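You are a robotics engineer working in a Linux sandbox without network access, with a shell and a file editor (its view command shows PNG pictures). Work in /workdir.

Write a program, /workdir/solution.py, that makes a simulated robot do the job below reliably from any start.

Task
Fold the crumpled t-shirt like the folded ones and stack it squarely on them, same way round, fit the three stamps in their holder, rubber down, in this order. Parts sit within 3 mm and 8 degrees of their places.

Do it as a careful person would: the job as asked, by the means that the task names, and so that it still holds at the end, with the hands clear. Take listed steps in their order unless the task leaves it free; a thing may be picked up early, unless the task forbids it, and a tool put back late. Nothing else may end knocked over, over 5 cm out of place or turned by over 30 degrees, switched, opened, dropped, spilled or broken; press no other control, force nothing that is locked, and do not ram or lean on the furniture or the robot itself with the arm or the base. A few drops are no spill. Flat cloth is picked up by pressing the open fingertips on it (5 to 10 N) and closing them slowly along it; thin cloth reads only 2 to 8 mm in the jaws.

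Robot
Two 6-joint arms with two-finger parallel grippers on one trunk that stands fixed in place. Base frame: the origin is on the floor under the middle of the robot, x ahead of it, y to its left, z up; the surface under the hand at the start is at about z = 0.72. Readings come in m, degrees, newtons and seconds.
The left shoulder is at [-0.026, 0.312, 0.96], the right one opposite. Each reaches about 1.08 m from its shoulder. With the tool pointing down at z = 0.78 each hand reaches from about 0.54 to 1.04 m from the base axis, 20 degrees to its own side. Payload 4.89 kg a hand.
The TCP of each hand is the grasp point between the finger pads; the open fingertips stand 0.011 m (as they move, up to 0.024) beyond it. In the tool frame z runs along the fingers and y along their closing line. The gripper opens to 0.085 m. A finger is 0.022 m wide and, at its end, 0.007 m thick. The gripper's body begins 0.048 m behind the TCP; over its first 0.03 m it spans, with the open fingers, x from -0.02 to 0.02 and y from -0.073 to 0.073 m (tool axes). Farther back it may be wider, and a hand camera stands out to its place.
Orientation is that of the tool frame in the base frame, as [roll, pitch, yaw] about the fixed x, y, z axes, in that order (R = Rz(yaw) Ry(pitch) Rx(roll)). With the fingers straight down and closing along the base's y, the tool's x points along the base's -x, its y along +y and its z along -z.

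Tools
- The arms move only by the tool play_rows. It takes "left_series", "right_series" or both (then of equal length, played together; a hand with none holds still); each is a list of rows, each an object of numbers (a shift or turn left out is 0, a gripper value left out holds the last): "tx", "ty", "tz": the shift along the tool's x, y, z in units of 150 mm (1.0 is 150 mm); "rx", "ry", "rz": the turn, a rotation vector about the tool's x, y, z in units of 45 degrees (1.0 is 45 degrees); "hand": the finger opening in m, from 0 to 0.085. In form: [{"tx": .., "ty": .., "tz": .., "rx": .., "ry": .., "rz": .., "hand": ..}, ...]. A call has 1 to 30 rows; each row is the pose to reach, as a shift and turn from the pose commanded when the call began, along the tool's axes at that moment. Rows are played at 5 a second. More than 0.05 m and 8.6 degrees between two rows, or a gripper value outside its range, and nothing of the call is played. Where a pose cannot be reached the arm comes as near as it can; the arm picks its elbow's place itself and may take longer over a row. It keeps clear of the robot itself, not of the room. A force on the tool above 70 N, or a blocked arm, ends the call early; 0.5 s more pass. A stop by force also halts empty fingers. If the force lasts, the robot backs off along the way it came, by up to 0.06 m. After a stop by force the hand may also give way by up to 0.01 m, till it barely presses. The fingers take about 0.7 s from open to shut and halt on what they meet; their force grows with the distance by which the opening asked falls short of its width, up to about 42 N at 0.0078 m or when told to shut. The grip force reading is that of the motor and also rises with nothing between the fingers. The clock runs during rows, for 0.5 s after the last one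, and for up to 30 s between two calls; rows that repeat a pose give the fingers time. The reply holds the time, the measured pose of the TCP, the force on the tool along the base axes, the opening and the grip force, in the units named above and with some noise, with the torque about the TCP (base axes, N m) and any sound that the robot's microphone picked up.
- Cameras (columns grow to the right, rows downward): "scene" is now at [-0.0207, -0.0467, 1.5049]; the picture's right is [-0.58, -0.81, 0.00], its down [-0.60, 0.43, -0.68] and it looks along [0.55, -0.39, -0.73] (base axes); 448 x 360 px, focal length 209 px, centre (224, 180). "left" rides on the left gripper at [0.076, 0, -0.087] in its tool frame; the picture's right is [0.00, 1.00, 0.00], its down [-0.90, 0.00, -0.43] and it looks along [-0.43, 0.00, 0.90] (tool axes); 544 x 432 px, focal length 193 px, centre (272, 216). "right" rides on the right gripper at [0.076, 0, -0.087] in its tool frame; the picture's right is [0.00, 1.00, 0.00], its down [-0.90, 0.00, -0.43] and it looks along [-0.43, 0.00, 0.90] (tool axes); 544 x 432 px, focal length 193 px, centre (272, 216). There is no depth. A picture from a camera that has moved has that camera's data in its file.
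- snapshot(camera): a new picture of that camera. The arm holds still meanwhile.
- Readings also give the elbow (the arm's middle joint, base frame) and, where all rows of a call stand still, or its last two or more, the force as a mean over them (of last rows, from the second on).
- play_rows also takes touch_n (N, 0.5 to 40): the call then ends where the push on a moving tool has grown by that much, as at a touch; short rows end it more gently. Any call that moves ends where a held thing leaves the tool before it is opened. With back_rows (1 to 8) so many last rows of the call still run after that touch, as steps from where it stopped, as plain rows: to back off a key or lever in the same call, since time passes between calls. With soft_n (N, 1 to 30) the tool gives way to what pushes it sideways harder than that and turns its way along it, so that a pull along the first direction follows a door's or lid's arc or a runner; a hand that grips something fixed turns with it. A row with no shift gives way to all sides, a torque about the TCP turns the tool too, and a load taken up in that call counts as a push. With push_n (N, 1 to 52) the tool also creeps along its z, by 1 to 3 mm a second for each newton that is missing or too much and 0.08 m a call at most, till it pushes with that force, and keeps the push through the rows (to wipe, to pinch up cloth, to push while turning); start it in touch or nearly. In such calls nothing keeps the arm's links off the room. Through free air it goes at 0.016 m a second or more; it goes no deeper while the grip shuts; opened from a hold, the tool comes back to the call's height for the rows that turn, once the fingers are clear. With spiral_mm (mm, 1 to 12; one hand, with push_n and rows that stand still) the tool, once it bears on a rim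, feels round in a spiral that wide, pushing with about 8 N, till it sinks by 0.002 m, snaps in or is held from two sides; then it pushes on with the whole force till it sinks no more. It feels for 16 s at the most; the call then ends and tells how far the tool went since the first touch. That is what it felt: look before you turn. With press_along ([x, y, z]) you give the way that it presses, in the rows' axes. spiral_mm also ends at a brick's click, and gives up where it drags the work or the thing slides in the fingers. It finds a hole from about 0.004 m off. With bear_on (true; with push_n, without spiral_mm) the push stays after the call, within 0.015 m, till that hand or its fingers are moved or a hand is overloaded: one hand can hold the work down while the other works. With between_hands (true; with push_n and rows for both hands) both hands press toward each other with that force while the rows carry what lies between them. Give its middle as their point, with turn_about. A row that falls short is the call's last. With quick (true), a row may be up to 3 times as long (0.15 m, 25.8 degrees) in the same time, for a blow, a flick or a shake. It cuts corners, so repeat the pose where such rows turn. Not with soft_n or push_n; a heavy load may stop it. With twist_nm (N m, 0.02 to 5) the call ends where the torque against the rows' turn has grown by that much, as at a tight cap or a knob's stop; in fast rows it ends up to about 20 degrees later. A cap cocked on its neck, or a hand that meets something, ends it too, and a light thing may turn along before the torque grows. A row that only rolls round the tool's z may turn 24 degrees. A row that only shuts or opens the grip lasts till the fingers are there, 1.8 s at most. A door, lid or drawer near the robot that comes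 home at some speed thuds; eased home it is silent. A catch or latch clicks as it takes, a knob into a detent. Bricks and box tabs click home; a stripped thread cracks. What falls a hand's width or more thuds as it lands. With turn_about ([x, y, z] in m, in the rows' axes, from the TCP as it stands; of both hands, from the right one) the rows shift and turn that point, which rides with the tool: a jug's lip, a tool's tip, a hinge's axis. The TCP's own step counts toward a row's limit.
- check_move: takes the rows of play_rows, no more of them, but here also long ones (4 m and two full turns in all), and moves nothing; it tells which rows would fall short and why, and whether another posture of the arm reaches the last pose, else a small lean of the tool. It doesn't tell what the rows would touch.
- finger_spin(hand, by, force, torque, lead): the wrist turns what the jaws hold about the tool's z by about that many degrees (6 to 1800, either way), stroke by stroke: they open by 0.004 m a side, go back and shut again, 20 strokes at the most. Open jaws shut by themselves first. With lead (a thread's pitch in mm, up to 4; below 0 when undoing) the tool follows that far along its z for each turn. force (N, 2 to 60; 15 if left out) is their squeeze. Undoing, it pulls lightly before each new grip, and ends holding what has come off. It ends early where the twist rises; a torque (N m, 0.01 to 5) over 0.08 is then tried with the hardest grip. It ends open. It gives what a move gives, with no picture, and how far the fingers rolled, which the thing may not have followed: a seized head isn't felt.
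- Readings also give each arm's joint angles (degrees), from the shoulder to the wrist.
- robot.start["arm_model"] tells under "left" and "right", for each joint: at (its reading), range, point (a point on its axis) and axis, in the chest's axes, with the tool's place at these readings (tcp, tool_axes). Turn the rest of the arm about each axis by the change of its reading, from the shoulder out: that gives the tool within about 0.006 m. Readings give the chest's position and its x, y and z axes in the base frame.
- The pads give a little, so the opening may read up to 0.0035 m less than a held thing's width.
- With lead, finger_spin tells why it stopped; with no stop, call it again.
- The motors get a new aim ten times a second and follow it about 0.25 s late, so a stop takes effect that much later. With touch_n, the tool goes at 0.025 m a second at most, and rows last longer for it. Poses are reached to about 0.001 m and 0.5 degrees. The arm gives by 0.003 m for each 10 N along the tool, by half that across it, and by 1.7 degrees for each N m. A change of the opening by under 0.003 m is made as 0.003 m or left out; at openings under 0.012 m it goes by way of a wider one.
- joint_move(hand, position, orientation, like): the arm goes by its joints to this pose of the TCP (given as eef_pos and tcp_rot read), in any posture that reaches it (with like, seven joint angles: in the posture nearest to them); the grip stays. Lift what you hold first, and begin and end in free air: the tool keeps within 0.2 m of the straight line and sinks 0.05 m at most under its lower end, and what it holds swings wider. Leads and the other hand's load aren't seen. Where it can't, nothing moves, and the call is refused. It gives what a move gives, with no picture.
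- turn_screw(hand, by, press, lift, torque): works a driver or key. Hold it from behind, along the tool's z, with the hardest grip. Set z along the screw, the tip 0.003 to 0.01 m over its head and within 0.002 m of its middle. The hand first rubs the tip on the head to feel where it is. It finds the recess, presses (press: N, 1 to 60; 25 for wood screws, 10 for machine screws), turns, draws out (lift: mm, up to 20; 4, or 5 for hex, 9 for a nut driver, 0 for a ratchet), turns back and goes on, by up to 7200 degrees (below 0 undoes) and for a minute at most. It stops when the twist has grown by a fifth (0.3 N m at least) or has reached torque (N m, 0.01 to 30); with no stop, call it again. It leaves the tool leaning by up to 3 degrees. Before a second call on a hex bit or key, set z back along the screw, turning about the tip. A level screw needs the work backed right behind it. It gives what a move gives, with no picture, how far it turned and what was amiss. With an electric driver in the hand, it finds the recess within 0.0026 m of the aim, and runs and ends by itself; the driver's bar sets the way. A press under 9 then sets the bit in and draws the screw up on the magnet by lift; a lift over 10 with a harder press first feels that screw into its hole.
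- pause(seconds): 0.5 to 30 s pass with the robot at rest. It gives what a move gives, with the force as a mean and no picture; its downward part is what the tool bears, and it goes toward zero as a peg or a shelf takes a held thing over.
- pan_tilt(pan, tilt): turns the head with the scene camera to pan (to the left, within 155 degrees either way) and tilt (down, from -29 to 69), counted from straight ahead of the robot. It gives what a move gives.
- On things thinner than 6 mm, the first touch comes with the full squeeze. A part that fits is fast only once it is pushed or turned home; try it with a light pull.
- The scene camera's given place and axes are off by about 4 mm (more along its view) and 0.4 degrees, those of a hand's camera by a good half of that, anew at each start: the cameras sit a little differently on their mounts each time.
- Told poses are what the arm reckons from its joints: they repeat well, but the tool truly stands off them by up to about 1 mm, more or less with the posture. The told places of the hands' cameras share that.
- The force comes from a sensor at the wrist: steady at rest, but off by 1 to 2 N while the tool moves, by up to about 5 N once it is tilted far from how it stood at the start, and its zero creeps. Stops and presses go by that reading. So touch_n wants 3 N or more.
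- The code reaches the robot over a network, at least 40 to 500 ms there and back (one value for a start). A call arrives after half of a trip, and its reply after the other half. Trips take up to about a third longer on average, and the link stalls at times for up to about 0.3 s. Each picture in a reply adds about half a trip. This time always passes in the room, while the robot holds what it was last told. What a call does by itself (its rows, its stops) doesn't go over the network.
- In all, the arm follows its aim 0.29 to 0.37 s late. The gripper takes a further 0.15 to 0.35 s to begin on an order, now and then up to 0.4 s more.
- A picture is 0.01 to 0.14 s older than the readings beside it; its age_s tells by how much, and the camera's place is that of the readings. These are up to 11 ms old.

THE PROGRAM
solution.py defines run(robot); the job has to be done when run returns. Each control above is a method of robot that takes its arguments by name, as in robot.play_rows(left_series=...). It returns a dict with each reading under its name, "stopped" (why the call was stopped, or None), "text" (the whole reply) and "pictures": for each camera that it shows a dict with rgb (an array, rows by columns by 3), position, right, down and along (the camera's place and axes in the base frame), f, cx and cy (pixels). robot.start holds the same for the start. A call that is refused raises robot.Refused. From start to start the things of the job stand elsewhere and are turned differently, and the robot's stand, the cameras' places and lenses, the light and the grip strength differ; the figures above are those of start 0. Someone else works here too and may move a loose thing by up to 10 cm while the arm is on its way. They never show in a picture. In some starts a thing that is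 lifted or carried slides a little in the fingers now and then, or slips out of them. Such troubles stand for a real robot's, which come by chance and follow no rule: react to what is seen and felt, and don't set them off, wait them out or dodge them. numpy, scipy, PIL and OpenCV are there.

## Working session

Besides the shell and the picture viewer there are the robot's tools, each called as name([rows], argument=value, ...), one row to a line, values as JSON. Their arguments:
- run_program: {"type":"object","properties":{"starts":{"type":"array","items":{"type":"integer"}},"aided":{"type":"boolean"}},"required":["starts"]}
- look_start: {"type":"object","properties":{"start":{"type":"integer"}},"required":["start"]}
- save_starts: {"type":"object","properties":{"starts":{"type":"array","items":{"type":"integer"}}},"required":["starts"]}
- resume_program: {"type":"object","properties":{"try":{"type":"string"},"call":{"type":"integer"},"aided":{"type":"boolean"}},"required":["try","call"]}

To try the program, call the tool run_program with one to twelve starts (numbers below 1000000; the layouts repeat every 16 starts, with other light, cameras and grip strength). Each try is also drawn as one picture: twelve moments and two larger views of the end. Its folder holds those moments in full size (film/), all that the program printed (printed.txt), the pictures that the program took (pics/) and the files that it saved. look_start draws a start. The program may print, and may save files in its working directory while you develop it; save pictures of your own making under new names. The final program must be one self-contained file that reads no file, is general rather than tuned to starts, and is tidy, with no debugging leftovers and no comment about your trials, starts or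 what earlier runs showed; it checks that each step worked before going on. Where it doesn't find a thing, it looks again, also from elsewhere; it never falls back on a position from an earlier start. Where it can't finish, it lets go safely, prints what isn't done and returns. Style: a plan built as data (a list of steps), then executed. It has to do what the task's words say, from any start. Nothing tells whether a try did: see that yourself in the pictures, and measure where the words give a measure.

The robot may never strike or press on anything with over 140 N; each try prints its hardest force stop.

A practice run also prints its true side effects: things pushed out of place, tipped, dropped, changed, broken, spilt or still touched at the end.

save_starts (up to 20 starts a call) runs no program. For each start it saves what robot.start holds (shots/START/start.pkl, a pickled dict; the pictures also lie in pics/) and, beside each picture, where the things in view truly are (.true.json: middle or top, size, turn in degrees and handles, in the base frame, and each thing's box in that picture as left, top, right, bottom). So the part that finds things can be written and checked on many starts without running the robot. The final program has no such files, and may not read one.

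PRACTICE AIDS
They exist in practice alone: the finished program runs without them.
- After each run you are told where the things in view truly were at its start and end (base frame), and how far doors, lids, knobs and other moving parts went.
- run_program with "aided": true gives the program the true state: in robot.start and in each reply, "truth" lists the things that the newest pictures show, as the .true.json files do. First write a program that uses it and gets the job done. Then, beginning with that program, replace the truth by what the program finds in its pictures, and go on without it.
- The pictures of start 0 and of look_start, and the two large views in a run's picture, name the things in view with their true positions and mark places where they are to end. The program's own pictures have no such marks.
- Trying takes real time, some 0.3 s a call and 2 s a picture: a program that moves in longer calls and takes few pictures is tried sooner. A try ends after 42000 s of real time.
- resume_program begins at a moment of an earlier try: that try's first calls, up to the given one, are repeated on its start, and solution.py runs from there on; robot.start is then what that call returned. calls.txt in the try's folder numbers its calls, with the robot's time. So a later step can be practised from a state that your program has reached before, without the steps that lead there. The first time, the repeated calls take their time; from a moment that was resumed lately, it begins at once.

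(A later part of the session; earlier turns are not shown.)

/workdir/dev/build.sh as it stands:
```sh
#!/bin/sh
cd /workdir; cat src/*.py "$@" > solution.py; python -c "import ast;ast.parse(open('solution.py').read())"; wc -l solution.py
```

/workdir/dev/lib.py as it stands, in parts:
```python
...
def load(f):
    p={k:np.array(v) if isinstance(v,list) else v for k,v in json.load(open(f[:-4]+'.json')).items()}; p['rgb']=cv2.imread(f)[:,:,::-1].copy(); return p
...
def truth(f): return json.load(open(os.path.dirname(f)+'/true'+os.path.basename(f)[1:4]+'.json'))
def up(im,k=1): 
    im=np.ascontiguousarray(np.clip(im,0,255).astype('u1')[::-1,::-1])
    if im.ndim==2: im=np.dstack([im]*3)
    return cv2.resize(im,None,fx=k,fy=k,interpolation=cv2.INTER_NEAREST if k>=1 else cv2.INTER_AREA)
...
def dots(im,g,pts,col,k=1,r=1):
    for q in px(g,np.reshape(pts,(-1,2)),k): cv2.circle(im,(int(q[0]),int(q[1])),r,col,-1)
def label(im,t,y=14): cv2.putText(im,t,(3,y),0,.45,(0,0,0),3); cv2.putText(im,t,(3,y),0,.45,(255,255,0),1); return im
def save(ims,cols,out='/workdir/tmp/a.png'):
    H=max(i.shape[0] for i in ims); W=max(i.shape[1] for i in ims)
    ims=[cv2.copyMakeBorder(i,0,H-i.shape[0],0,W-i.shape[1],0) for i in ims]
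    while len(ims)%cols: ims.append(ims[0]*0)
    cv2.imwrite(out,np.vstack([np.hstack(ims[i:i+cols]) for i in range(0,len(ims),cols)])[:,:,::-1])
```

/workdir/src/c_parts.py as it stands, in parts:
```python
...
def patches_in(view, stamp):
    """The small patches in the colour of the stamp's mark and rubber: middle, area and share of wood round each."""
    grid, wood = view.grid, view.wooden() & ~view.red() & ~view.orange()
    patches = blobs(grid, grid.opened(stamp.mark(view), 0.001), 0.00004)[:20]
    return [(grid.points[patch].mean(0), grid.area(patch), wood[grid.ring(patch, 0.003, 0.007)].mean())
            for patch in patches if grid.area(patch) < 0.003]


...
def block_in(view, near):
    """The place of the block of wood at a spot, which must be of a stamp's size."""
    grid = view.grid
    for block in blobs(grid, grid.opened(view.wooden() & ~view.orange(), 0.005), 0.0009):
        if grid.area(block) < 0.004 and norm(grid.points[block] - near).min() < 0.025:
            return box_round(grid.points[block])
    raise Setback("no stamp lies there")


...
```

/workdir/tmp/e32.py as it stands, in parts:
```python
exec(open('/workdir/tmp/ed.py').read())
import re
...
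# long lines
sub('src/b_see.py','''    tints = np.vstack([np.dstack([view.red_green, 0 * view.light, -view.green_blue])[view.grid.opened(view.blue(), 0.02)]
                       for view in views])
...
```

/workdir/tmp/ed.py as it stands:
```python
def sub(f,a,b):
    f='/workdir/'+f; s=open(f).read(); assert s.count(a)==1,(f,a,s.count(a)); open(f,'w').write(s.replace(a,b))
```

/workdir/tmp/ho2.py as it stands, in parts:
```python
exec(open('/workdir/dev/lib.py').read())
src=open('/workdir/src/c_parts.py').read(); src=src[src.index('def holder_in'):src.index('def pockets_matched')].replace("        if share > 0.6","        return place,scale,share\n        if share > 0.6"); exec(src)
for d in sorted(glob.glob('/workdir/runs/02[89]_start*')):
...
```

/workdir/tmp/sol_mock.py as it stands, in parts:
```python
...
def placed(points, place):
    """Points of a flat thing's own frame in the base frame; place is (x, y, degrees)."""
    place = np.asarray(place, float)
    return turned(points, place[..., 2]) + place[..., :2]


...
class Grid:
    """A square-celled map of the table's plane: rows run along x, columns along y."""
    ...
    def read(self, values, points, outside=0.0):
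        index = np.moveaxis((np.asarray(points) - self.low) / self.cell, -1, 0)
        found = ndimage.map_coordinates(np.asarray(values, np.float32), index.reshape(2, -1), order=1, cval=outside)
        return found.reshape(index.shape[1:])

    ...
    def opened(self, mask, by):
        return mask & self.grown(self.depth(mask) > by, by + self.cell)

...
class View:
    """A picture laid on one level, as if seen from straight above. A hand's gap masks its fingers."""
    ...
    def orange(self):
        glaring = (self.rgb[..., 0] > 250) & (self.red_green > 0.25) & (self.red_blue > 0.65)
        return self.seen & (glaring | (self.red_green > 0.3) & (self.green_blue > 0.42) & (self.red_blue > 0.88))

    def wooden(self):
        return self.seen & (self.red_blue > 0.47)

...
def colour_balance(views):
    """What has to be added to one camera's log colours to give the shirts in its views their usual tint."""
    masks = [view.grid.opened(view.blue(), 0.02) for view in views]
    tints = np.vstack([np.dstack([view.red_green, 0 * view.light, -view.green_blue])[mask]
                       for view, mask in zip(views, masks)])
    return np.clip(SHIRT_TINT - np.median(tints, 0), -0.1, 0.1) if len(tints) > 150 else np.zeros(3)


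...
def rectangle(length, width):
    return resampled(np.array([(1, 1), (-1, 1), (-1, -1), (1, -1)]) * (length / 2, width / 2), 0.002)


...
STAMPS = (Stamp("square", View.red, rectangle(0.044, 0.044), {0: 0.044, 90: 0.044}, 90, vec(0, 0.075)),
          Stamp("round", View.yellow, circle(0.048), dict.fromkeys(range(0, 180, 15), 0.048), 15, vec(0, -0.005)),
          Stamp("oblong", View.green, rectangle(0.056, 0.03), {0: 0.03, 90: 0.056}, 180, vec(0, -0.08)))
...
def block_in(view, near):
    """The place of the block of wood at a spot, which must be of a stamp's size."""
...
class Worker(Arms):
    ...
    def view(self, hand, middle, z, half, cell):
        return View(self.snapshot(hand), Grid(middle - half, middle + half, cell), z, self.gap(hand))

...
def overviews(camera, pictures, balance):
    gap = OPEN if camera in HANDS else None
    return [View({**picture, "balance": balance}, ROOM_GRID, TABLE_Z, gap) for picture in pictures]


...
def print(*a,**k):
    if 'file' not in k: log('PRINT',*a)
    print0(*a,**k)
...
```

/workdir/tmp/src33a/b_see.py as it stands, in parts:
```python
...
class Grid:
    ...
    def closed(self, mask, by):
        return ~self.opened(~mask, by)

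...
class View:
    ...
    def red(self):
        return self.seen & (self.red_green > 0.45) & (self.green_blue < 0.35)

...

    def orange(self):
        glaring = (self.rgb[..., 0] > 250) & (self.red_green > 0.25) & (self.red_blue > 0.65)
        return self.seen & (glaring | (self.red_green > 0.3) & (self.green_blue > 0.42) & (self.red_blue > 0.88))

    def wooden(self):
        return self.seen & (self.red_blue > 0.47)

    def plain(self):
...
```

```bash
cd /workdir; cat src/e_ways.py; ls -t tmp/*.py | head -8
```

```text
# ---------------------------------------------------------------- finding room for the arms
# A track is a row of poses of the closed fingertips, and begins where they take hold. Choices of
# tracks come as an array (choice, track, pose, 6). A way gives each track a hand and its TCP poses.
# A margin is the distance by which something keeps within its limits.

PARKED = {hand: pose((0.02, 0.77 * SIDE[hand]), 1.2, 60 * SIDE[hand]) for hand in HANDS}
DODGES = np.vstack([lean * heading(np.arange(0, 360, 90)) for lean in (16, 32)])
PINCH_LEAN = 12
AMPLE, ENOUGH, BARELY, HARDLY = 0.06, -0.003, -0.008, -0.015
BERTH, TRAVEL_BERTH = 0.013, 0.04
RISES = ((0.93, ()), (1.07, ()), (0.93, HANDS[:1]), (0.93, HANDS[1:]), (0.93, HANDS), (1.23, ()))
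BETWEEN = 4

Way = namedtuple("Way", "poses margin")


def tracks_at(tracks, places):
    """Tracks given in a thing's own frame, for each of its places."""
    tracks, places = np.asarray(tracks), np.reshape(places, (-1, 1, 1, 3))
    return pose(placed(tracks[..., :2], places), tracks[..., 2], tracks[..., 3] + places[..., 2],
                turned(tracks[..., 4:], places[..., 2]))


def chained(*parts):
    """Tracks put together from their parts; a part with one choice goes with all choices of the others."""
    parts = [np.array(part, ndmin=4) for part in parts]
    count = max(len(part) for part in parts)
    return np.concatenate([np.broadcast_to(part, (count, *part.shape[1:])) for part in parts], 2)


def soft_least(*margins):
    margins = np.clip(np.broadcast_arrays(*margins, AMPLE), -1, 1)
    return -0.012 * np.log(np.exp(-margins / 0.012).sum(0))


def filled(hand, poses, pivots=None):
    """The poses with others in between, on arcs round the pivots or else round the arm's foot."""
    facing = 0.0 if pivots is None else 90 * SIDE[hand]
    pivots = np.broadcast_to(ARM_FOOT[hand] if pivots is None else pivots, poses[:, :2].shape)
    out = poses[:, :2] - pivots
    columns = [*pivots.T, norm(out), wrap(bearing(out) - facing) + facing, *poses[:, 2:].T]
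    steps = np.arange((len(poses) - 1) * BETWEEN + 1) / BETWEEN
    x, y, radius, angle, *rest = (np.interp(steps, np.arange(len(poses)), column) for column in columns)
    return np.column_stack([np.stack([x, y], -1) + radius[:, None] * heading(angle), *rest])


def arm_margin(room, hand, p, berth=BERTH):
    """The arm's margin to its limits, to the trunk and, beyond the berth, to tall things."""
    stretch, links = posture(hand, p).stretch, arm_links(hand, p)
    spare = STRETCH_LIMIT + 0.01 - stretch
    margins = [np.minimum(spare, 2 * spare), stretch - STRETCH_LEAST, 0.002 * (ROLL_LIMIT - abs(roll(hand, p))),
               clear_of_itself(links)]
    if room:
        starts, ends = np.moveaxis(links[..., :7, :, :], -2, 0)
        spots = np.moveaxis(np.linspace(starts, ends + LINK_OVERHANGS * (ends - starts), 7), 0, -3)
        gaps = np.hypot(room.tall_distance_at(spots[..., :2]), np.maximum(spots[..., 2] - TALL_Z, 0)) - LINK_RADII[:7]
        margins.append(gaps.min((-1, -2)) - berth)
    return np.min(margins, 0)


def both_margin(room, poses, berth=BERTH):
    poses = {**PARKED, **poses}
    apart = arms_apart(poses["left"], poses["right"])
    return np.minimum(apart, np.minimum(*(arm_margin(room, hand, poses[hand], berth) for hand in HANDS)))


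def finely(poses):
    """The poses on the straight steps through each hand's row of poses."""
    return {hand: np.linspace(p[:-1], p[1:], 5, axis=1).reshape(-1, 6) for hand, p in poses.items()}


def closing_way(p):
    """The way in which the outer finger closes at a pinch; the fingers lean a little that way."""
    line = heading(p[..., 3] + 90)
    return line * np.sign(np.round(dot(line, p[..., 4:]), 3))


def with_approach(poses):
    """The poses of a track, after that from which its pinch begins."""
    first = poses[..., :1, :]
    return np.concatenate([first + pose(-0.02 * closing_way(first), 0.02), poses], -2)


def margin_along(room, poses):
    return both_margin(room, finely({hand: with_approach(p) for hand, p in poses.items()})).min()


def hand_poses(room, hand, tracks, role, flip, dodge, pinch_too=vec(0)):
    """One hand's TCP poses for one track of each choice, and their margins; a dodge is added to its lean."""
    tips = tracks[:, role]
    poses = tips.copy()
    if dodge is not None:
        sideways = heading(tips[:, 0, 3])
        poses[:, 0, 4:] += sideways * np.clip(0.7 * dot(sideways, dodge), -PINCH_LEAN, PINCH_LEAN) * pinch_too[:, None]
        poses[:, 1:, 4:] += dodge
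    for _ in range(2):
        poses[..., :3] = tips[..., :3] - fingertip(0) * pointing(poses)
        if dodge is not None:
            poses[:, 1:] = within_reach(hand, poses[:, 1:])
    poses[..., 3] += flip
    if tracks.shape[1] == 2:
        across = wrap(bearing(SIDE[hand] * (tips - tracks[:, 1 - role])) - 90)
        poses[..., 3] = np.unwrap(poses[..., 3] - across, period=360) + across
        poses[..., 3] -= 360 * np.round(roll(hand, poses).mean(-1, keepdims=True) / 360)
    else:
        poses[..., 3] -= 360 * np.round(roll(hand, poses) / 360)
    awkward = 0.0004 * norm(poses[..., 4:] - tips[..., 4:]).max(-1) + 0.00003 * abs(roll(hand, poses)).max(-1)
    awkward += 0.0001 * abs(np.diff(poses[..., 3])).sum(-1)
    return poses, np.minimum(arm_margin(room, hand, with_approach(poses)).min(-1), AMPLE - awkward)


def dodging_poses(room, hand, tracks, role, flip, wanted):
    """The same, with the hand leaning out of the way where room is tight; at the pinch it leans sideways only."""
    poses, margins = hand_poses(room, hand, tracks, role, flip, vec(0, 0))
    tight = np.flatnonzero((-0.08 < margins) & (margins < wanted))
    at_pinch = arm_margin(room, hand, with_approach(poses[tight, :1])).min(-1) < wanted - 0.005
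    outwards = tracks[tight, role, -1, :2] - tracks[tight, role - 1, -1, :2]
    for dodge in DODGES if len(tight) else ():
        leaning, gains = hand_poses(room, hand, tracks[tight], role, flip, dodge, at_pinch)
        if tracks.shape[1] == 2:
            gains = np.minimum(gains, norm(outwards) - 0.11 - 0.0042 * unit(outwards) @ dodge)
        better = gains > margins[tight] + 0.005
        poses[tight[better]], margins[tight[better]] = leaning[better], np.minimum(gains[better], wanted + 0.004)
    return poses, margins


def ways_for(room, tracks, wanted, may_lean=True):
    """All choices of tracks, for each way of sharing them out to the hands and of turning these."""
    for order in itertools.permutations(HANDS, tracks.shape[1]):
        variants = [[dodging_poses(room, hand, tracks, role, flip, wanted) if may_lean else
                     hand_poses(room, hand, tracks, role, flip, None) for flip in (0, 180)]
                    for role, hand in enumerate(order)]
        for chosen in itertools.product(*variants):
            poses, margins = dict(zip(order, (p for p, _ in chosen))), [margin for _, margin in chosen]
            hopeful, apart = np.min(margins, 0) > -0.04, np.full(len(tracks), -0.2)
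            both = {**PARKED, **{hand: p[hopeful] for hand, p in poses.items()}}
            apart[hopeful] = arms_apart(both["left"], both["right"]).min(-1)
            yield Way(poses, soft_least(*margins, apart))


def margins_of(room, tracks):
    """The best margin that each choice of tracks has."""
    return np.max([way.margin for way in ways_for(room, tracks, 0.022)], 0)


def best_way(room, tracks, merits=AMPLE, may_lean=True):
    """The best way through one of the choices, filled in; merits are other margins of the choices."""
    ways = list(ways_for(room, np.asarray(tracks), 0.01, may_lean))
    scores = soft_least([way.margin for way in ways], merits)
    best = (-np.inf, None)
    for index in np.argsort(-scores, axis=None)[:25]:
        variant, choice = np.unravel_index(index, scores.shape)
        poses = {hand: p[choice] for hand, p in ways[variant].poses.items()}
        pivots = sum(poses.values())[:, :2] / 2 if len(poses) == 2 else None
        poses = {hand: filled(hand, p, pivots) for hand, p in poses.items()}
        if may_lean:
            poses = {hand: np.vstack([p[:1], within_reach(hand, p[1:])]) for hand, p in poses.items()}
        margin = margin_along(room, poses)
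        best = max(best, (soft_least(margin, scores[variant, choice]), Way(poses, margin)), key=lambda pair: pair[0])
    way = best[1]
    if may_lean and -0.03 < way.margin < ENOUGH:
        poses = {hand: np.vstack([way.poses[hand][0], p[1:]]) for hand, p in eased(room, way.poses, 6)[0].items()}
        way = max(way, Way(poses, margin_along(room, poses)), key=lambda way: way.margin)
    return way


def hand_clearance(hand, p):
    """How far a leaning hand keeps above the pile or, when it is lower than that, above its own fingertips."""
    lowest = (arm_links(hand, p)[..., :5, :, 2].min(-1) - LINK_RADII[:5]).min(-1)
    return lowest - np.minimum(p[..., 2] + fingertip(0) * pointing(p)[..., 2], PILE_Z + 0.02) + 0.01


def pivoted(p, turns):
    """The poses p turned about the fingertips: round the vertical, sideways and along the closing line."""
    change = pose((0, 0), 0, turns[..., 0], turned(turns[..., 1:], p[..., 3]))
    change[..., :3] = fingertip(0) * (pointing(p) - pointing(p + change))
    return p + change


def eased(room, poses, swing):
    """The hands' poses, pivoted as far as it takes to have room and no farther, and what these are worth."""
    chance, count, shape = np.random.default_rng(0), len(next(iter(poses.values()))), (50, 1, len(poses), 3)
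    turns, limits = np.zeros(3), np.array([(10, PINCH_LEAN, 0)] + [(45, 80, 60)] * (count - 1))[:, None]
    for size in np.geomspace(swing, 1, 16):
        steps = size * chance.standard_normal(shape) * (chance.random(shape) < 0.4)
        tried = np.clip(turns + np.vstack([0 * steps[:1], steps]), -limits, limits)
        both = {hand: pivoted(p, tried[..., k, :]) for k, (hand, p) in enumerate(poses.items())}
        margins = np.min([both_margin(room, both), *(hand_clearance(hand, p) for hand, p in both.items())], 0)
        worth = np.minimum(margins, 0.012) - 0.004 * np.sum((tried / np.maximum(limits, 1)) ** 2, (-1, -2))
        turns = tried[worth.argmax(0), np.arange(count)]
    return {hand: pivoted(p, turns[:, k]) for k, (hand, p) in enumerate(poses.items())}, worth.max(0)


def leaning_poses(room, tracks):
    """The best poses along two tracks, with hands that may lean far; the second step bows out round the shoulders."""
    ways = [eased(room, {hand: p[0] for hand, p in way.poses.items()}, 30) for way in ways_for(room, tracks, 0, False)]
    poses, _ = max(ways, key=lambda way: way[1].min() + way[1][0] + way[1][-1])
    pivots = sum(poses.values())[:, :2] / 2
    bow = 0.08 * np.sin(np.pi * np.clip(np.arange((len(pivots) - 1) * BETWEEN + 1) / BETWEEN - 1, 0, 1))
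    return {hand: filled(hand, p, pivots) + np.outer(bow, pose((1, 0), 0)) for hand, p in poses.items()}


def above(hand, p, height, slant):
    """The pose p taken up to this height, on a slant towards the arm's foot."""
    rise, inwards = max(0, height - p[2]), ARM_FOOT[hand] - p[:2]
    return within_reach(hand, p + pose(np.clip(norm(inwards) - 0.38, 0, slant * rise) * unit(inwards), rise))


def shortfall(room, poses, leeway):
    """By how much a route lacks the leeway; near its ends it need not have more room than these have."""
    poses = finely(poses)
    margins = both_margin(room, poses, TRAVEL_BERTH)
    gone = [np.min([norm(p[:, :3] - p[end, :3]) + (norm(p[-1] - p[0]) < 1) for p in poses.values()], 0)
            for end in (0, -1)]
    wanted = [margins[end] + 0.2 * gone[end] for end in (0, -1)]
    return np.max(np.minimum(leeway, np.minimum(*wanted)) - margins)


def route(room, here, goals, leeway):
    """Rows of poses for both hands through free air: the plainest route that has room."""
    best = (np.inf, None)
    for plainest in range(3):
        for height, slanting in RISES if room else RISES[-1:]:
            up, over = ({hand: above(hand, p, height, 3 * (hand in slanting)) for hand, p in ends.items()}
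                        for ends in (here, goals))
            detours = ([[]],
                       [[{**up, hand: over[hand]}] for hand in HANDS],
                       [[{**up, hand: PARKED[hand]}, {**over, hand: PARKED[hand]}] for hand in HANDS] + [[PARKED]])
            for detour in detours[plainest]:
                stations = [here, up, *detour, over, goals]
                poses = {hand: filled(hand, np.array([station[hand] for station in stations])) for hand in HANDS}
                poses = {hand: np.vstack([within_reach(hand, p[:-1]), p[-1:]]) for hand, p in poses.items()}
                best = min(best, (shortfall(room, poses, leeway), poses), key=lambda pair: pair[0])
                if best[0] < 0.006:
                    return poses
    leaning = {hand: np.vstack([here[hand], p[1:-1], goals[hand]]) for hand, p in eased(room, best[1], 10)[0].items()}
    return leaning if shortfall(room, leaning, leeway) < best[0] else best[1]


def legs_of(poses, speed, first=0, last=-1, gaps={}):
    """The legs through filled poses, from one of the original poses to a later one."""
    stations = range(0, len(next(iter(poses.values()))), BETWEEN)
    return [Leg({hand: p[i + 1] for hand, p in poses.items()}, speed, gaps)
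            for i in range(stations[first], stations[last])]
tmp/t5.py
tmp/t4.py
tmp/sol_mock.py
tmp/t3.py
tmp/t2.py
tmp/t1.py
tmp/e.py
tmp/tip.py
```

```bash
cd /workdir; cat tmp/t4.py; echo ------; cat tmp/t5.py; ls runs/033_start176 | head -30; ls runs/033_start176/* | wc -l; cat dev/dbg.py
```

```text
exec(open('/workdir/dev/lib.py').read())
ims=[]
def show(f,st):
    p=load(f); near=p['position'][:2]; g=Grid(near-.07,near+.07,.001); v=View(p,g,.752,.085); k=1.5
    t=truth(f)[st.name+' stamp']
    a=up(v.rgb,k); b=up(np.dstack([g.opened(v.wooden()&~v.orange(),.005)*255,st.mark(v)*255,v.orange()*120]),k)
    try: pl=block_in(v,near); dots(a,g,placed(rectangle(.03,.05)[0],pl),(0,0,255),k)
    except Setback as e: pl=e
    print(f[-48:-30],t['centre'],t['yaw'],t['tilt'],pl)
    ims.extend([label(a,f.split('/')[-2][-3:]+' '+os.path.basename(f)[:4]),b])
R='/workdir/runs/033_start'
for n in (120,122,128,130,180,182,184): show(glob.glob(R+'176/s%d*png'%n)[0],STAMPS[1])
for n in (397,401): show(glob.glob(R+'176/s%d*png'%n)[0],STAMPS[0])
fs=sorted(glob.glob(R+'186/s*tipped_place*png')); print([os.path.basename(f)[1:4] for f in fs])
for f in fs[7:12]: show(f,STAMPS[1])
for f in fs[-3:]: show(f,STAMPS[0])
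fs=sorted(glob.glob(R+'191/s*tipped_place*png')); print([os.path.basename(f)[1:4] for f in fs])
for f in fs[-10:-7]: show(f,STAMPS[1])
save(ims,8)
------
exec(open('/workdir/dev/lib.py').read())
import re
rows=[]
for d in sorted(glob.glob('/workdir/runs/03[0123]*')+glob.glob('/workdir/runs/02[789]*')):
    ov={}
    for f in sorted(glob.glob(d+'/s*_survey.png')):
        c=os.path.basename(f).split('_')[1]
        if c!='scene': ov.setdefault(c,[]).append(load(f))
    lines=open(d+'/log.txt').read().split('\n'); bal={}; seen=set()
    for i,l in enumerate(lines):
        m=re.search(r'(find_stamp|find_holder|tipped_place) agreed_place \[([^\]]*)\]',l)
        if not m: continue
        pl=np.array(eval(m.group(2))); n=int(lines[i-1].split()[0]); f=glob.glob(d+'/s%03d*png'%n)[0]; c=os.path.basename(f).split('_')[1]
        if m.group(1)=='find_holder': HOLD=pl
        if sum(k[:2]==(c,m.group(1)) for k in seen)>=2: continue
        seen.add((c,m.group(1),n))
        if c not in bal: bal[c]=colour_balance(overviews(c,ov[c],0))
        p=load(f); p['balance']=bal[c]; near=pl[:2]
        v=View(p,Grid(near-.05,near+.05,.001),.752,.085); r=norm(v.grid.points-near)
        col=lambda v,m:[float(np.median(a[m])) for a in (v.red_green,v.green_blue)]
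        if m.group(1)!='find_holder':
            marks=v.grid.grown((v.red()|v.green()|v.yellow())&(r<.018),.002)
            w=(r<(.014 if m.group(1)=='tipped_place' else .019))&~marks&(v.red_blue>.4)
            if w.sum()>20: rows.append((d[-12:],c,m.group(1)[-5:],*col(v,w)))
        v=View(p,Grid(HOLD[:2]-.12,HOLD[:2]+.12,.002),RIM_Z,.085); q=abs(unplaced(v.grid.points,HOLD)); h=v.seen&(q[...,0]<.035)&(q[...,0]>.029)&(q[...,1]<.1)
        if h.sum()>150: rows.append((d[-12:],c,'HOLD',*col(v,h)))
pickle.dump(rows,open('/workdir/tmp/cols.pkl','wb'))
im=np.full((800,900,3),255,np.uint8)
P=lambda a,b:(int(a*1000+50),int(800-b*800))
for t in np.arange(0,1,.1): cv2.line(im,P(t,0),P(t,1),(220,220,220)); cv2.line(im,P(0,t),P(1,t),(220,220,220)); cv2.putText(im,'%.1f'%t,P(t,.01),0,.4,(0,0,0)); cv2.putText(im,'%.1f'%t,P(-.04,t),0,.4,(0,0,0))
for d,c,k,a,b in rows: cv2.circle(im,P(a,b),3,{'HOLD':(0,120,255),'stamp':(0,120,0),'place':(255,0,0)}[k],-1)
cv2.polylines(im,[np.array([P(.3,1),P(.3,.58),P(.46,.42),P(.9,.42)])],False,(0,0,0))
cv2.imwrite('/workdir/tmp/a.png',im); print(len(rows))
calls.txt
film
film.png
log.txt
pics
printed.txt
s002_left_survey.json
s002_left_survey.png
s003_right_survey.json
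s003_right_survey.png
s005_scene_survey.json
s005_scene_survey.png
s007_left_survey.json
s007_left_survey.png
s008_right_survey.json
s008_right_survey.png
s010_left_survey.json
s010_left_survey.png
s011_right_survey.json
s011_right_survey.png
s013_left_survey.json
s013_left_survey.png
s014_right_survey.json
s014_right_survey.png
s016_left_find_pile-look.json
s016_left_find_pile-look.png
s018_left_find_holder-look.json
s018_left_find_holder-look.png
s020_left_find_holder-look_closely.json
s020_left_find_holder-look_closely.png
847

# ---- dev harness
import time, json, traceback, inspect
LOG=open('log.txt','w'); T0=time.time(); CAP=100
np.set_printoptions(precision=3,suppress=True,linewidth=200)
def log(*a,**k): print(*a,file=LOG,flush=True)
HEAPS={0:(.462,-.886),1:(.362,-.058),2:(.385,-.039),3:(.429,-.774),4:(.363,-.822),5:(.376,-.895),6:(.852,-.318),7:(.39,-.868),8:(.392,-.117),9:(.364,-.062),10:(.344,-.027),11:(.424,-.176),12:(.462,-.009),13:(.355,-.019),14:(.41,-.075),15:(.326,-.047)}
SKIP={'play_rows','f','call','snapshot','view','play','move','travel','run','run0','<module>','<listcomp>','<genexpr>','<lambda>','where','w'}
def where(n=2):
    f=inspect.currentframe().f_back; out=[]
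    while f and len(out)<n and f.f_code.co_name not in('run0','run'):
        if f.f_code.co_name not in SKIP: out.append(f.f_code.co_name)
        f=f.f_back
    return '-'.join(out[::-1])
class Spy:
    def __init__(s,robot):
        s.r=robot; s.start=robot.start; s.Refused=robot.Refused; s.n=0; s.true={}; s.note(s.start); s.last=s.start
    def note(s,r):
        for t in r.get('truth',[]):
            if t['name']=='folded blue t-shirt' and t['centre'][2]<.74: continue
            s.true[t['name']]=t
    def layout(s):
        c=s.true['blue t-shirt']['centre'][:2]; return min(HEAPS,key=lambda k:norm(vec(*HEAPS[k])-c))
    def __getattr__(s,name):
        def f(**k):
            t=time.time()
            if t-T0>CAP*60: raise RuntimeError('time cap')
            try: r=getattr(s.r,name)(**k)
            except s.Refused as e: log('REFUSED',name,e); raise
            s.n+=1; s.note(r)
            if 'left_eef_pos' in r: s.last=r
            if name=='check_move': return r
            if name=='snapshot':
                sh=s.true.get('blue t-shirt'); tag=where()
                log(s.n,'snap',k['camera'],tag,*([sh.get('lies_open'),sh.get('top_z')] if sh else []))
                p=dict(r['pictures'][k['camera']]); fn='s%03d_%s_%s'%(s.n,k['camera'],tag)
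                cv2.imwrite(fn+'.png',p.pop('rgb')[:,:,::-1]); p={a:np.array(b).tolist() for a,b in p.items()}
                if sh and 'own_corners' in sh: p['own']=sh['own_corners']+[sh['neck']]
                p['gap']=s.last.get(k['camera']+'_finger_gap',0); p['joints']=[s.last[h+'_eef_pos']+s.last[h+'_tcp_rot'] for h in HANDS]; json.dump(s.true,open('true%03d.json'%s.n,'w'))
                json.dump(p,open(fn+'.json','w')); return r
            log(s.n,where(1),*['%s=%s'%(a.replace('_series','')[:5],b if 'series' not in a else len(b)) for a,b in k.items() if a!='quick'],'real %.0f'%(time.time()-t),'t',r.get('t'),(r.get('stopped') or '').replace('stopped in row','STOP').replace('the force on the tool changed by as much as was asked','touch').split('; the commanded')[0][:110],
              *['%s %s F%s g%s/%s'%(h[0],r.get(h+'_eef_pos'),r.get(h+'_contact_force'),r.get(h+'_finger_gap'),r.get(h+'_grasp_force')) for h in HANDS if h+'_series' in k])
            extra=[l for l in r['text'].split('\n') if l and not l.startswith(('t:','left_','right_','chest','head','left joints','right joints','stopped in'))]
            if extra: log('     ',extra)
            return r
        return f
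Worker_check=Worker.check_cloth_unmoved
def traced(fn,show):
    def w(*a,**k):
        t=time.process_time(); r=fn(*a,**k); log('  #',where(1),fn.__name__,show(r,*a),'cpu %.1f'%(time.process_time()-t)); return r
    return w
def why(room,poses):
    P={**PARKED,**poses}; T={'apart':arms_apart(P['left'],P['right'])}
    for h,p in poses.items():
        st=posture(h,p).stretch; m=arm_margin(room,h,p)
        T.update({h[0]+'far':STRETCH_LIMIT+.01-st,h[0]+'near':st-STRETCH_LEAST,h[0]+'roll':.002*(ROLL_LIMIT-abs(roll(h,p))),h[0]+'self':clear_of_itself(arm_links(h,p)),h[0]+'tall':np.where(m<arm_margin(None,h,p),m,1.)})
    return ','.join('%s@%.1f:%.0f'%(k,T[k].argmin()/BETWEEN,T[k].min()*1000) for k in sorted(T,key=lambda k:T[k].min())[:2])
best_way=traced(best_way,lambda r,room,*a:'%.3f %s %s'%(r.margin,why(room,r.poses),{h:(p[0,:4].round(2).tolist(),p[-1].round(2).tolist()) for h,p in r.poses.items()}))
Cloth.find=traced(Cloth.find,lambda r,c,sh,*a:'%s %.2f %s area %.2f print %s'%([k for k,v in globals().items() if v is sh],r.share,r.place,c.area/SHIRT_AREA,bool(c.print)))
Cloth.packet=traced(Cloth.packet,lambda r,c:r and '%.2f %s area %.4f'%(r.share,r.place,c.area))
agreed_place=traced(agreed_place,lambda r,p,s:'%s from %s'%(r.round(4).tolist(),np.round(p,4).tolist()))
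stacking_way=traced(stacking_way,lambda r,w,*a:'%.3f %s %s'%(r.margin,why(w.room,r.poses),{h:p[::4].round(2).tolist() for h,p in r.poses.items()}))
places_to_fold=traced(places_to_fold,lambda r,*a:'%s %s'%(r[0][0],r[1][[0,-1]]))
folding_margins=traced(folding_margins,lambda r,*a:'%.3f'%r.max())
lowest_path=traced(lowest_path,lambda r,w,s,a,b:'%s %s %s %.3f %s'%(a,r[0],b,r[1],w.stamps_near))
run0=run; print0=print
def print(*a,**k):
    if 'file' not in k: log('PRINT',*a)
    print0(*a,**k)
def setup(spy): pass
def run(robot):
    global SPY
    SPY=Spy(robot)
    try: setup(SPY); run0(SPY)
    except Exception: log(traceback.format_exc()); print0('CRASH')
```

```bash
cd /workdir; cat > tmp/t6.py <<'EOF'
exec(open('/workdir/dev/lib.py').read())
ims=[]; BAL={}
def bal(f):
    d=os.path.dirname(f); c=os.path.basename(f).split('_')[1]
    if (d,c) not in BAL: BAL[d,c]=colour_balance(overviews(c,[load(g) for g in sorted(glob.glob(d+'/s*_%s_survey.png'%c))],0))
    return BAL[d,c]
def show(f,st):
    p=load(f); p['balance']=bal(f); near=p['position'][:2]; g=Grid(near-.07,near+.07,.001); v=View(p,g,.752,.085); k=1.5
    t=truth(f)[st.name+' stamp']
    a=up(v.rgb,k); b=up(np.dstack([g.opened(v.wooden()&~v.orange(),.005)*255,st.mark(v)*255,v.orange()*120]),k)
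    try: pl=block_in(v,near); dots(a,g,placed(rectangle(.03,.05)[0],pl),(0,0,255),k)
    except Setback as e: pl=e
    print(f[-58:-30],p['balance'],t['centre'],t['yaw'],t['tilt'],pl)
    ims.extend([label(a,f.split('/')[-2][-3:]+' '+os.path.basename(f)[:4]),b])
R='/workdir/runs/033_start'
for n in (120,122,128,130,180,182,184): show(glob.glob(R+'176/s%d*png'%n)[0],STAMPS[1])
for n in (397,401): show(glob.glob(R+'176/s%d*png'%n)[0],STAMPS[0])
fs=sorted(glob.glob(R+'186/s*tipped_place*png'))
for f in fs[7:12]: show(f,STAMPS[1])
for f in fs[-3:]: show(f,STAMPS[0])
fs=sorted(glob.glob(R+'191/s*tipped_place*png'))
for f in fs[-10:-7]: show(f,STAMPS[1])
save(ims,8)
EOF
sh dev/build.sh; python tmp/t6.py; sed -n '/^1[12][0-9] /,+0p;/PRINT/p' runs/033_start176/log.txt | cut -c1-150 | head -60
```

```text
2220 solution.py
runs/033_start176/s120_right [-0.0079  0.      0.0801] [0.659, -0.389, 0.744] 12.0 88 [  0.6667  -0.3885 180.    ]
runs/033_start176/s122_right [-0.0079  0.      0.0801] [0.659, -0.389, 0.744] 12.0 88 no stamp lies there
runs/033_start176/s128_right [-0.0079  0.      0.0801] [0.659, -0.389, 0.744] 12.0 88 no stamp lies there
runs/033_start176/s130_right [-0.0079  0.      0.0801] [0.659, -0.389, 0.744] 12.0 88 [ 0.6558 -0.2293 90.    ]
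runs/033_start176/s180_right [-0.0079  0.      0.0801] [0.659, -0.389, 0.744] 12.0 88 [  0.6665  -0.3892 180.    ]
runs/033_start176/s182_right [-0.0079  0.      0.0801] [0.659, -0.389, 0.744] 12.0 88 no stamp lies there
runs/033_start176/s184_right [-0.0079  0.      0.0801] [0.659, -0.389, 0.744] 12.0 88 no stamp lies there
/runs/033_start176/s397_left [-0.0413  0.      0.0681] [0.6, -0.111, 0.745] -95.0 34 no stamp lies there
/runs/033_start176/s401_left [-0.0413  0.      0.0681] [0.6, -0.111, 0.745] -95.0 34 no stamp lies there
/runs/033_start186/s124_left [-0.062   0.      0.0561] [0.718, 0.82, 0.744] 24.0 88 [ 0.7243  0.8169 27.7585]
/runs/033_start186/s126_left [-0.062   0.      0.0561] [0.718, 0.82, 0.744] 24.0 88 [ 0.7254  0.8179 29.0546]
/runs/033_start186/s128_left [-0.062   0.      0.0561] [0.718, 0.82, 0.744] 24.0 88 no stamp lies there
/runs/033_start186/s136_left [-0.062   0.      0.0561] [0.718, 0.82, 0.744] 24.0 88 [ 0.7239  0.8173 26.5651]
/runs/033_start186/s138_left [-0.062   0.      0.0561] [0.718, 0.82, 0.744] 24.0 88 no stamp lies there
/runs/033_start186/s285_left [-0.062   0.      0.0561] [0.711, 0.829, 0.742] 88.0 90 no stamp lies there
/runs/033_start186/s331_left [-0.062   0.      0.0561] [0.711, 0.829, 0.742] 88.0 90 no stamp lies there
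/runs/033_start186/s373_left [-0.062   0.      0.0561] [0.711, 0.829, 0.742] 88.0 90 no stamp lies there
/runs/033_start191/s085_left [ 0.0541  0.     -0.0327] [0.523, 0.706, 0.736] -83.0 0 no stamp lies there
/runs/033_start191/s137_left [ 0.0541  0.     -0.0327] [0.732, 0.822, 0.744] 24.0 88 no stamp lies there
/runs/033_start191/s244_left [ 0.0541  0.     -0.0327] [0.732, 0.822, 0.744] 24.0 88 no stamp lies there
110 reach_over left=17 right=17 real 12 t 210.3  l [0.0212, 0.7705, 1.1985] F[0.4, -0.1, -0.6] g0.0853/0.1 r [0.5702, -0.0941, 0.803] F[0.0, -0.4, 0.2
111 grip_stamp right=3 real 3 t 211.6  r [0.5691, -0.0946, 0.7791] F[0.2, -0.4, 0.7] g0.0625/0.0
112 grip_stamp right=5 touch=7 real 4 t 213.4  r [0.5698, -0.0934, 0.7572] F[0.4, -0.5, 0.2] g0.0625/0.0
113 grip_stamp right=1 real 4 t 214.7  r [0.5697, -0.0934, 0.7574] F[0.3, -0.3, 0.6] g0.048/28.5
114 carry right=15 real 14 t 219.4  r [0.652, -0.3992, 0.769] F[2.5, 0.5, 6.1] g0.048/28.7
115 touch_down right=9 touch=5 real 7 t 221.6 STOP 8 (right hand): touch r [0.6528, -0.3993, 0.7531] F[2.9, 0.5, 7.0] g0.048/28.7
116 release right=5 real 5 t 223.8  r [0.6525, -0.4379, 0.8148] F[2.6, 0.6, 6.4] g0.062/0.2
117 look left=17 right=17 real 14 t 228.9  l [0.7729, -0.1122, 0.9931] F[0.2, 0.0, -1.2] g0.0853/0.2 r [0.0206, -0.7732, 1.2014] F[0.2, 0.0, -0.2] g0.
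118 snap left find_tipped-look 0.2 0.838
119 look_closely left=16 right=16 real 14 t 234.0  l [0.0221, 0.7725, 1.1976] F[0.4, -0.7, -0.4] g0.0853/0.0 r [0.6563, -0.4529, 0.8669] F[0.1, 0.1, 0
120 snap right tipped_place-look_closely 0.2 0.838
121 look_closely left=4 right=4 real 4 t 235.7  l [0.0196, 0.7695, 1.2006] F[0.3, -0.1, -0.1] g0.0853/0.0 r [0.6663, -0.4654, 0.8672] F[0.3, -0.6, 0.8
122 snap right tipped_place-look_closely 0.2 0.838
123 look left=14 right=14 real 10 t 239.4  l [0.6581, 0.0215, 1.0016] F[0.6, -0.2, 0.0] g0.0853/0.2 r [0.0214, -0.7712, 1.1998] F[0.5, -0.3, 0.3] g0.0
124 snap left find_tipped-look 0.2 0.838
125 look left=4 right=4 real 6 t 241.2  l [0.4841, -0.1495, 1.0024] F[0.4, 0.5, 0.1] g0.0853/0.2 r [0.02, -0.7706, 1.1998] F[0.5, -0.3, -0.1] g0.0848/
126 snap left find_tipped-look 0.2 0.838
127 look_closely left=16 right=16 real 10 t 245.3  l [0.0217, 0.7715, 1.1971] F[0.1, 0.0, -0.1] g0.0853/0.0 r [0.6591, -0.3122, 0.8643] F[-0.3, -0.1, 
128 snap right tipped_place-look_closely 0.2 0.838
129 look_closely left=4 right=4 real 5 t 247.0  l [0.0205, 0.7699, 1.2] F[-0.4, 0.1, -1.1] g0.0853/0.0 r [0.6564, -0.3055, 0.8672] F[-0.1, -0.3, 0.7] 
PRINT stand_up the round stamp is not in view
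PRINT fit 1: the round stamp is not in view
PRINT fit 1: a move ended early (stopped in row 14 (right hand): the held thing left the tool; the commanded pose is now the measured one)
PRINT fit 2: the square stamp does not sit in its pocket
PRINT fit 2: a move ended early (stopped in row 6 (right hand): the held thing left the tool; the commanded pose is now the measured one)
PRINT fit 2: the square stamp is not in view
PRINT Not done: fit 2
```

View /workdir/tmp/a.png

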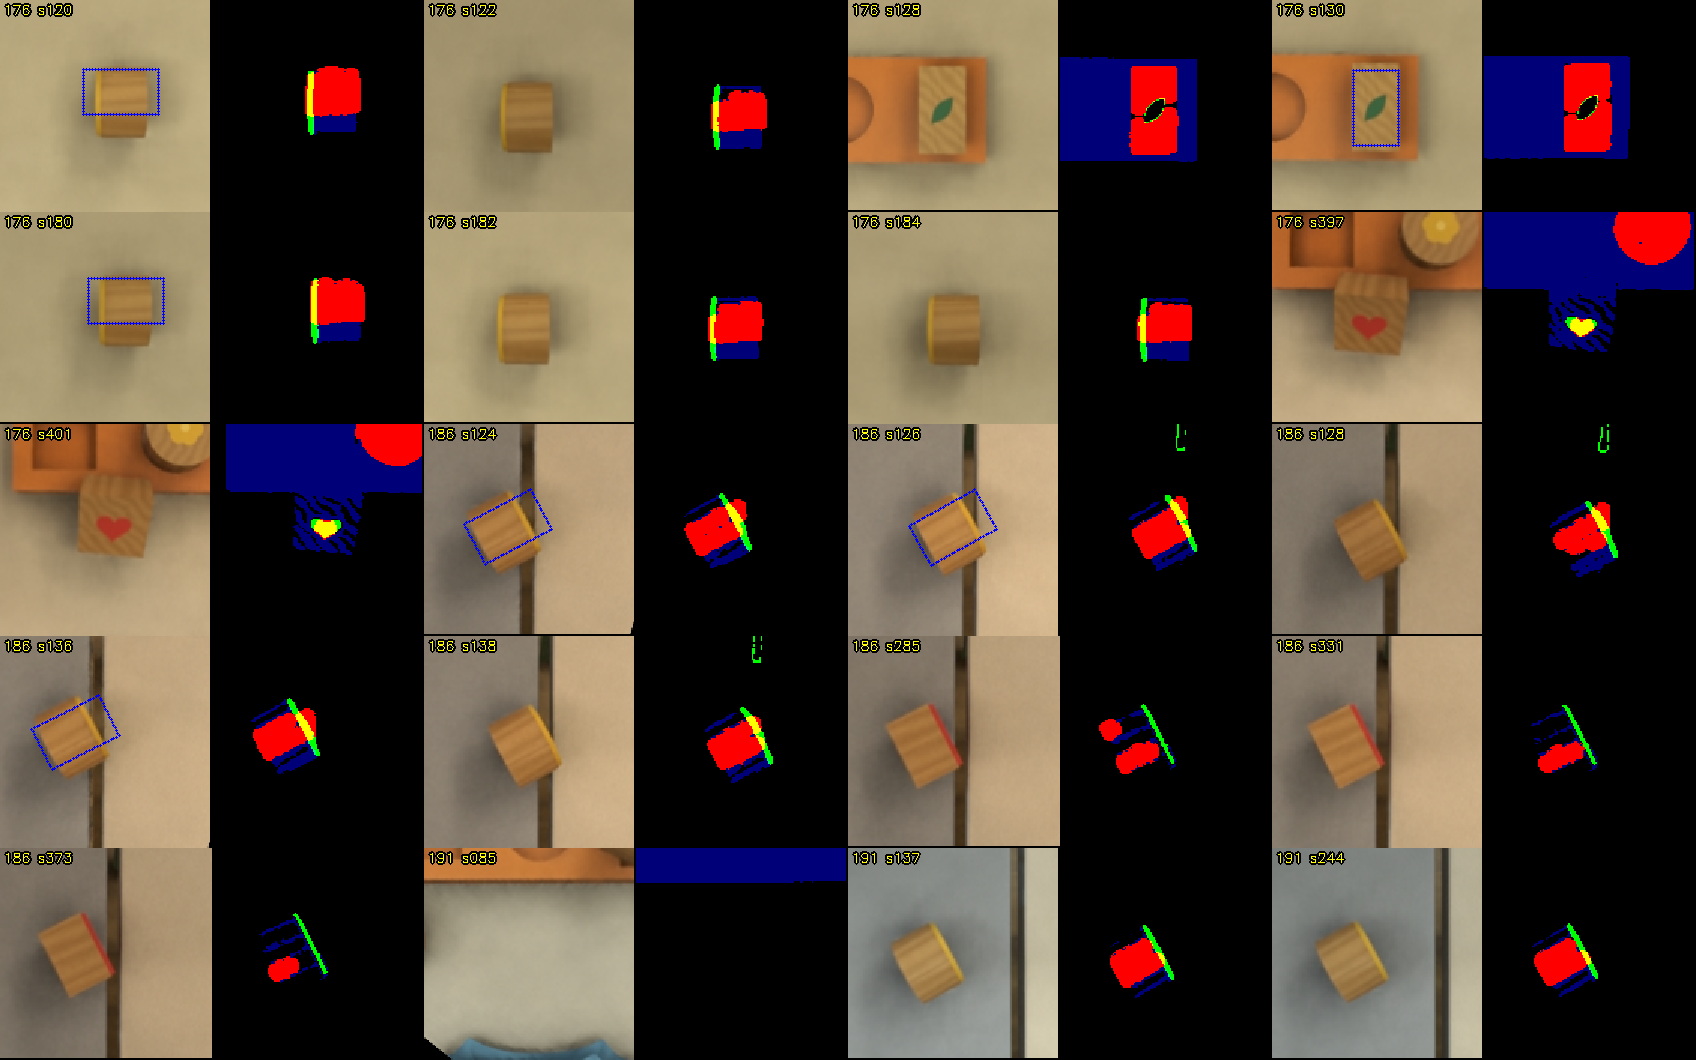

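```bash
cd /workdir; cp -r src tmp/src33b; cat > tmp/e.py <<'EOF'
exec(open('/workdir/tmp/ed.py').read())
sub('src/b_see.py','''    def orange(self):
        glaring = (self.rgb[..., 0] > 250) & (self.red_green > 0.25) & (self.red_blue > 0.65)
        return self.seen & (glaring | (self.red_green > 0.3) & (self.green_blue > 0.42) & (self.red_blue > 0.88))

    def wooden(self):
        return self.seen & (self.red_blue > 0.47)
''','''    def orange(self, deeper=0.0):
        glaring = (self.rgb[..., 0] > 250) & (self.red_green > 0.25) & (self.red_blue > 0.65)
        tinted = (self.red_green > 0.3 + deeper) & (self.green_blue > 0.42) & (self.red_blue > 0.88 + deeper)
        return self.seen & (glaring | tinted)

    def wooden(self):
        return self.seen & (self.red_blue > 0.47)

    def bare_wood(self):
        """Wood, with its dark grain, as against the holder."""
        return self.wooden() & ~self.orange(0.09)
''')
sub('src/c_parts.py','view.grid, view.wooden() & ~view.red() & ~view.orange()','view.grid, view.bare_wood() & ~view.red()')
sub('src/c_parts.py','grid.opened(view.wooden() & ~view.orange(), 0.005), 0.0009)','grid.opened(grid.closed(view.bare_wood(), 0.0015), 0.005), 0.0009)')
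EOF
python tmp/e.py; sh dev/build.sh; sed -i 's/g.opened(v.wooden()&~v.orange(),.005)/g.opened(g.closed(v.bare_wood(),.0015),.005)/; s/v.orange()\*120/v.orange(.09)*120/' tmp/t6.py; python tmp/t6.py
```

```text
2225 solution.py
runs/033_start176/s120_right [-0.0079  0.      0.0801] [0.659, -0.389, 0.744] 12.0 88 [ 0.6597 -0.3885 90.    ]
runs/033_start176/s122_right [-0.0079  0.      0.0801] [0.659, -0.389, 0.744] 12.0 88 [ 0.66   -0.3878 90.    ]
runs/033_start176/s128_right [-0.0079  0.      0.0801] [0.659, -0.389, 0.744] 12.0 88 [ 0.6528 -0.2244 90.    ]
runs/033_start176/s130_right [-0.0079  0.      0.0801] [0.659, -0.389, 0.744] 12.0 88 [ 0.6528 -0.2248 90.    ]
runs/033_start176/s180_right [-0.0079  0.      0.0801] [0.659, -0.389, 0.744] 12.0 88 [ 0.6595 -0.3892 90.    ]
runs/033_start176/s182_right [-0.0079  0.      0.0801] [0.659, -0.389, 0.744] 12.0 88 [ 0.6599 -0.3877 90.    ]
runs/033_start176/s184_right [-0.0079  0.      0.0801] [0.659, -0.389, 0.744] 12.0 88 [ 0.6598 -0.3884 90.    ]
/runs/033_start176/s397_left [-0.0413  0.      0.0681] [0.6, -0.111, 0.745] -95.0 34 [  0.5971  -0.1103 175.0303]
/runs/033_start176/s401_left [-0.0413  0.      0.0681] [0.6, -0.111, 0.745] -95.0 34 [  0.6003  -0.1122 174.2894]
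/runs/033_start186/s124_left [-0.062   0.      0.0561] [0.718, 0.82, 0.744] 24.0 88 [  0.7206   0.8188 100.008 ]
/runs/033_start186/s126_left [-0.062   0.      0.0561] [0.718, 0.82, 0.744] 24.0 88 [  0.7207   0.8169 111.8014]
/runs/033_start186/s128_left [-0.062   0.      0.0561] [0.718, 0.82, 0.744] 24.0 88 [  0.7165   0.8158 116.5651]
/runs/033_start186/s136_left [-0.062   0.      0.0561] [0.718, 0.82, 0.744] 24.0 88 [  0.7199   0.8153 116.5651]
/runs/033_start186/s138_left [-0.062   0.      0.0561] [0.718, 0.82, 0.744] 24.0 88 [  0.7203   0.817  111.8014]
/runs/033_start186/s285_left [-0.062   0.      0.0561] [0.711, 0.829, 0.742] 88.0 90 [  0.714    0.8246 116.5651]
/runs/033_start186/s331_left [-0.062   0.      0.0561] [0.711, 0.829, 0.742] 88.0 90 [  0.7134   0.8243 118.0725]
/runs/033_start186/s373_left [-0.062   0.      0.0561] [0.711, 0.829, 0.742] 88.0 90 [  0.7142   0.8245 116.5651]
/runs/033_start191/s085_left [ 0.0541  0.     -0.0327] [0.523, 0.706, 0.736] -83.0 0 no stamp lies there
/runs/033_start191/s137_left [ 0.0541  0.     -0.0327] [0.732, 0.822, 0.744] 24.0 88 [  0.7302   0.8239 117.7585]
/runs/033_start191/s244_left [ 0.0541  0.     -0.0327] [0.732, 0.822, 0.744] 24.0 88 [  0.7304   0.8239 118.6105]
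```

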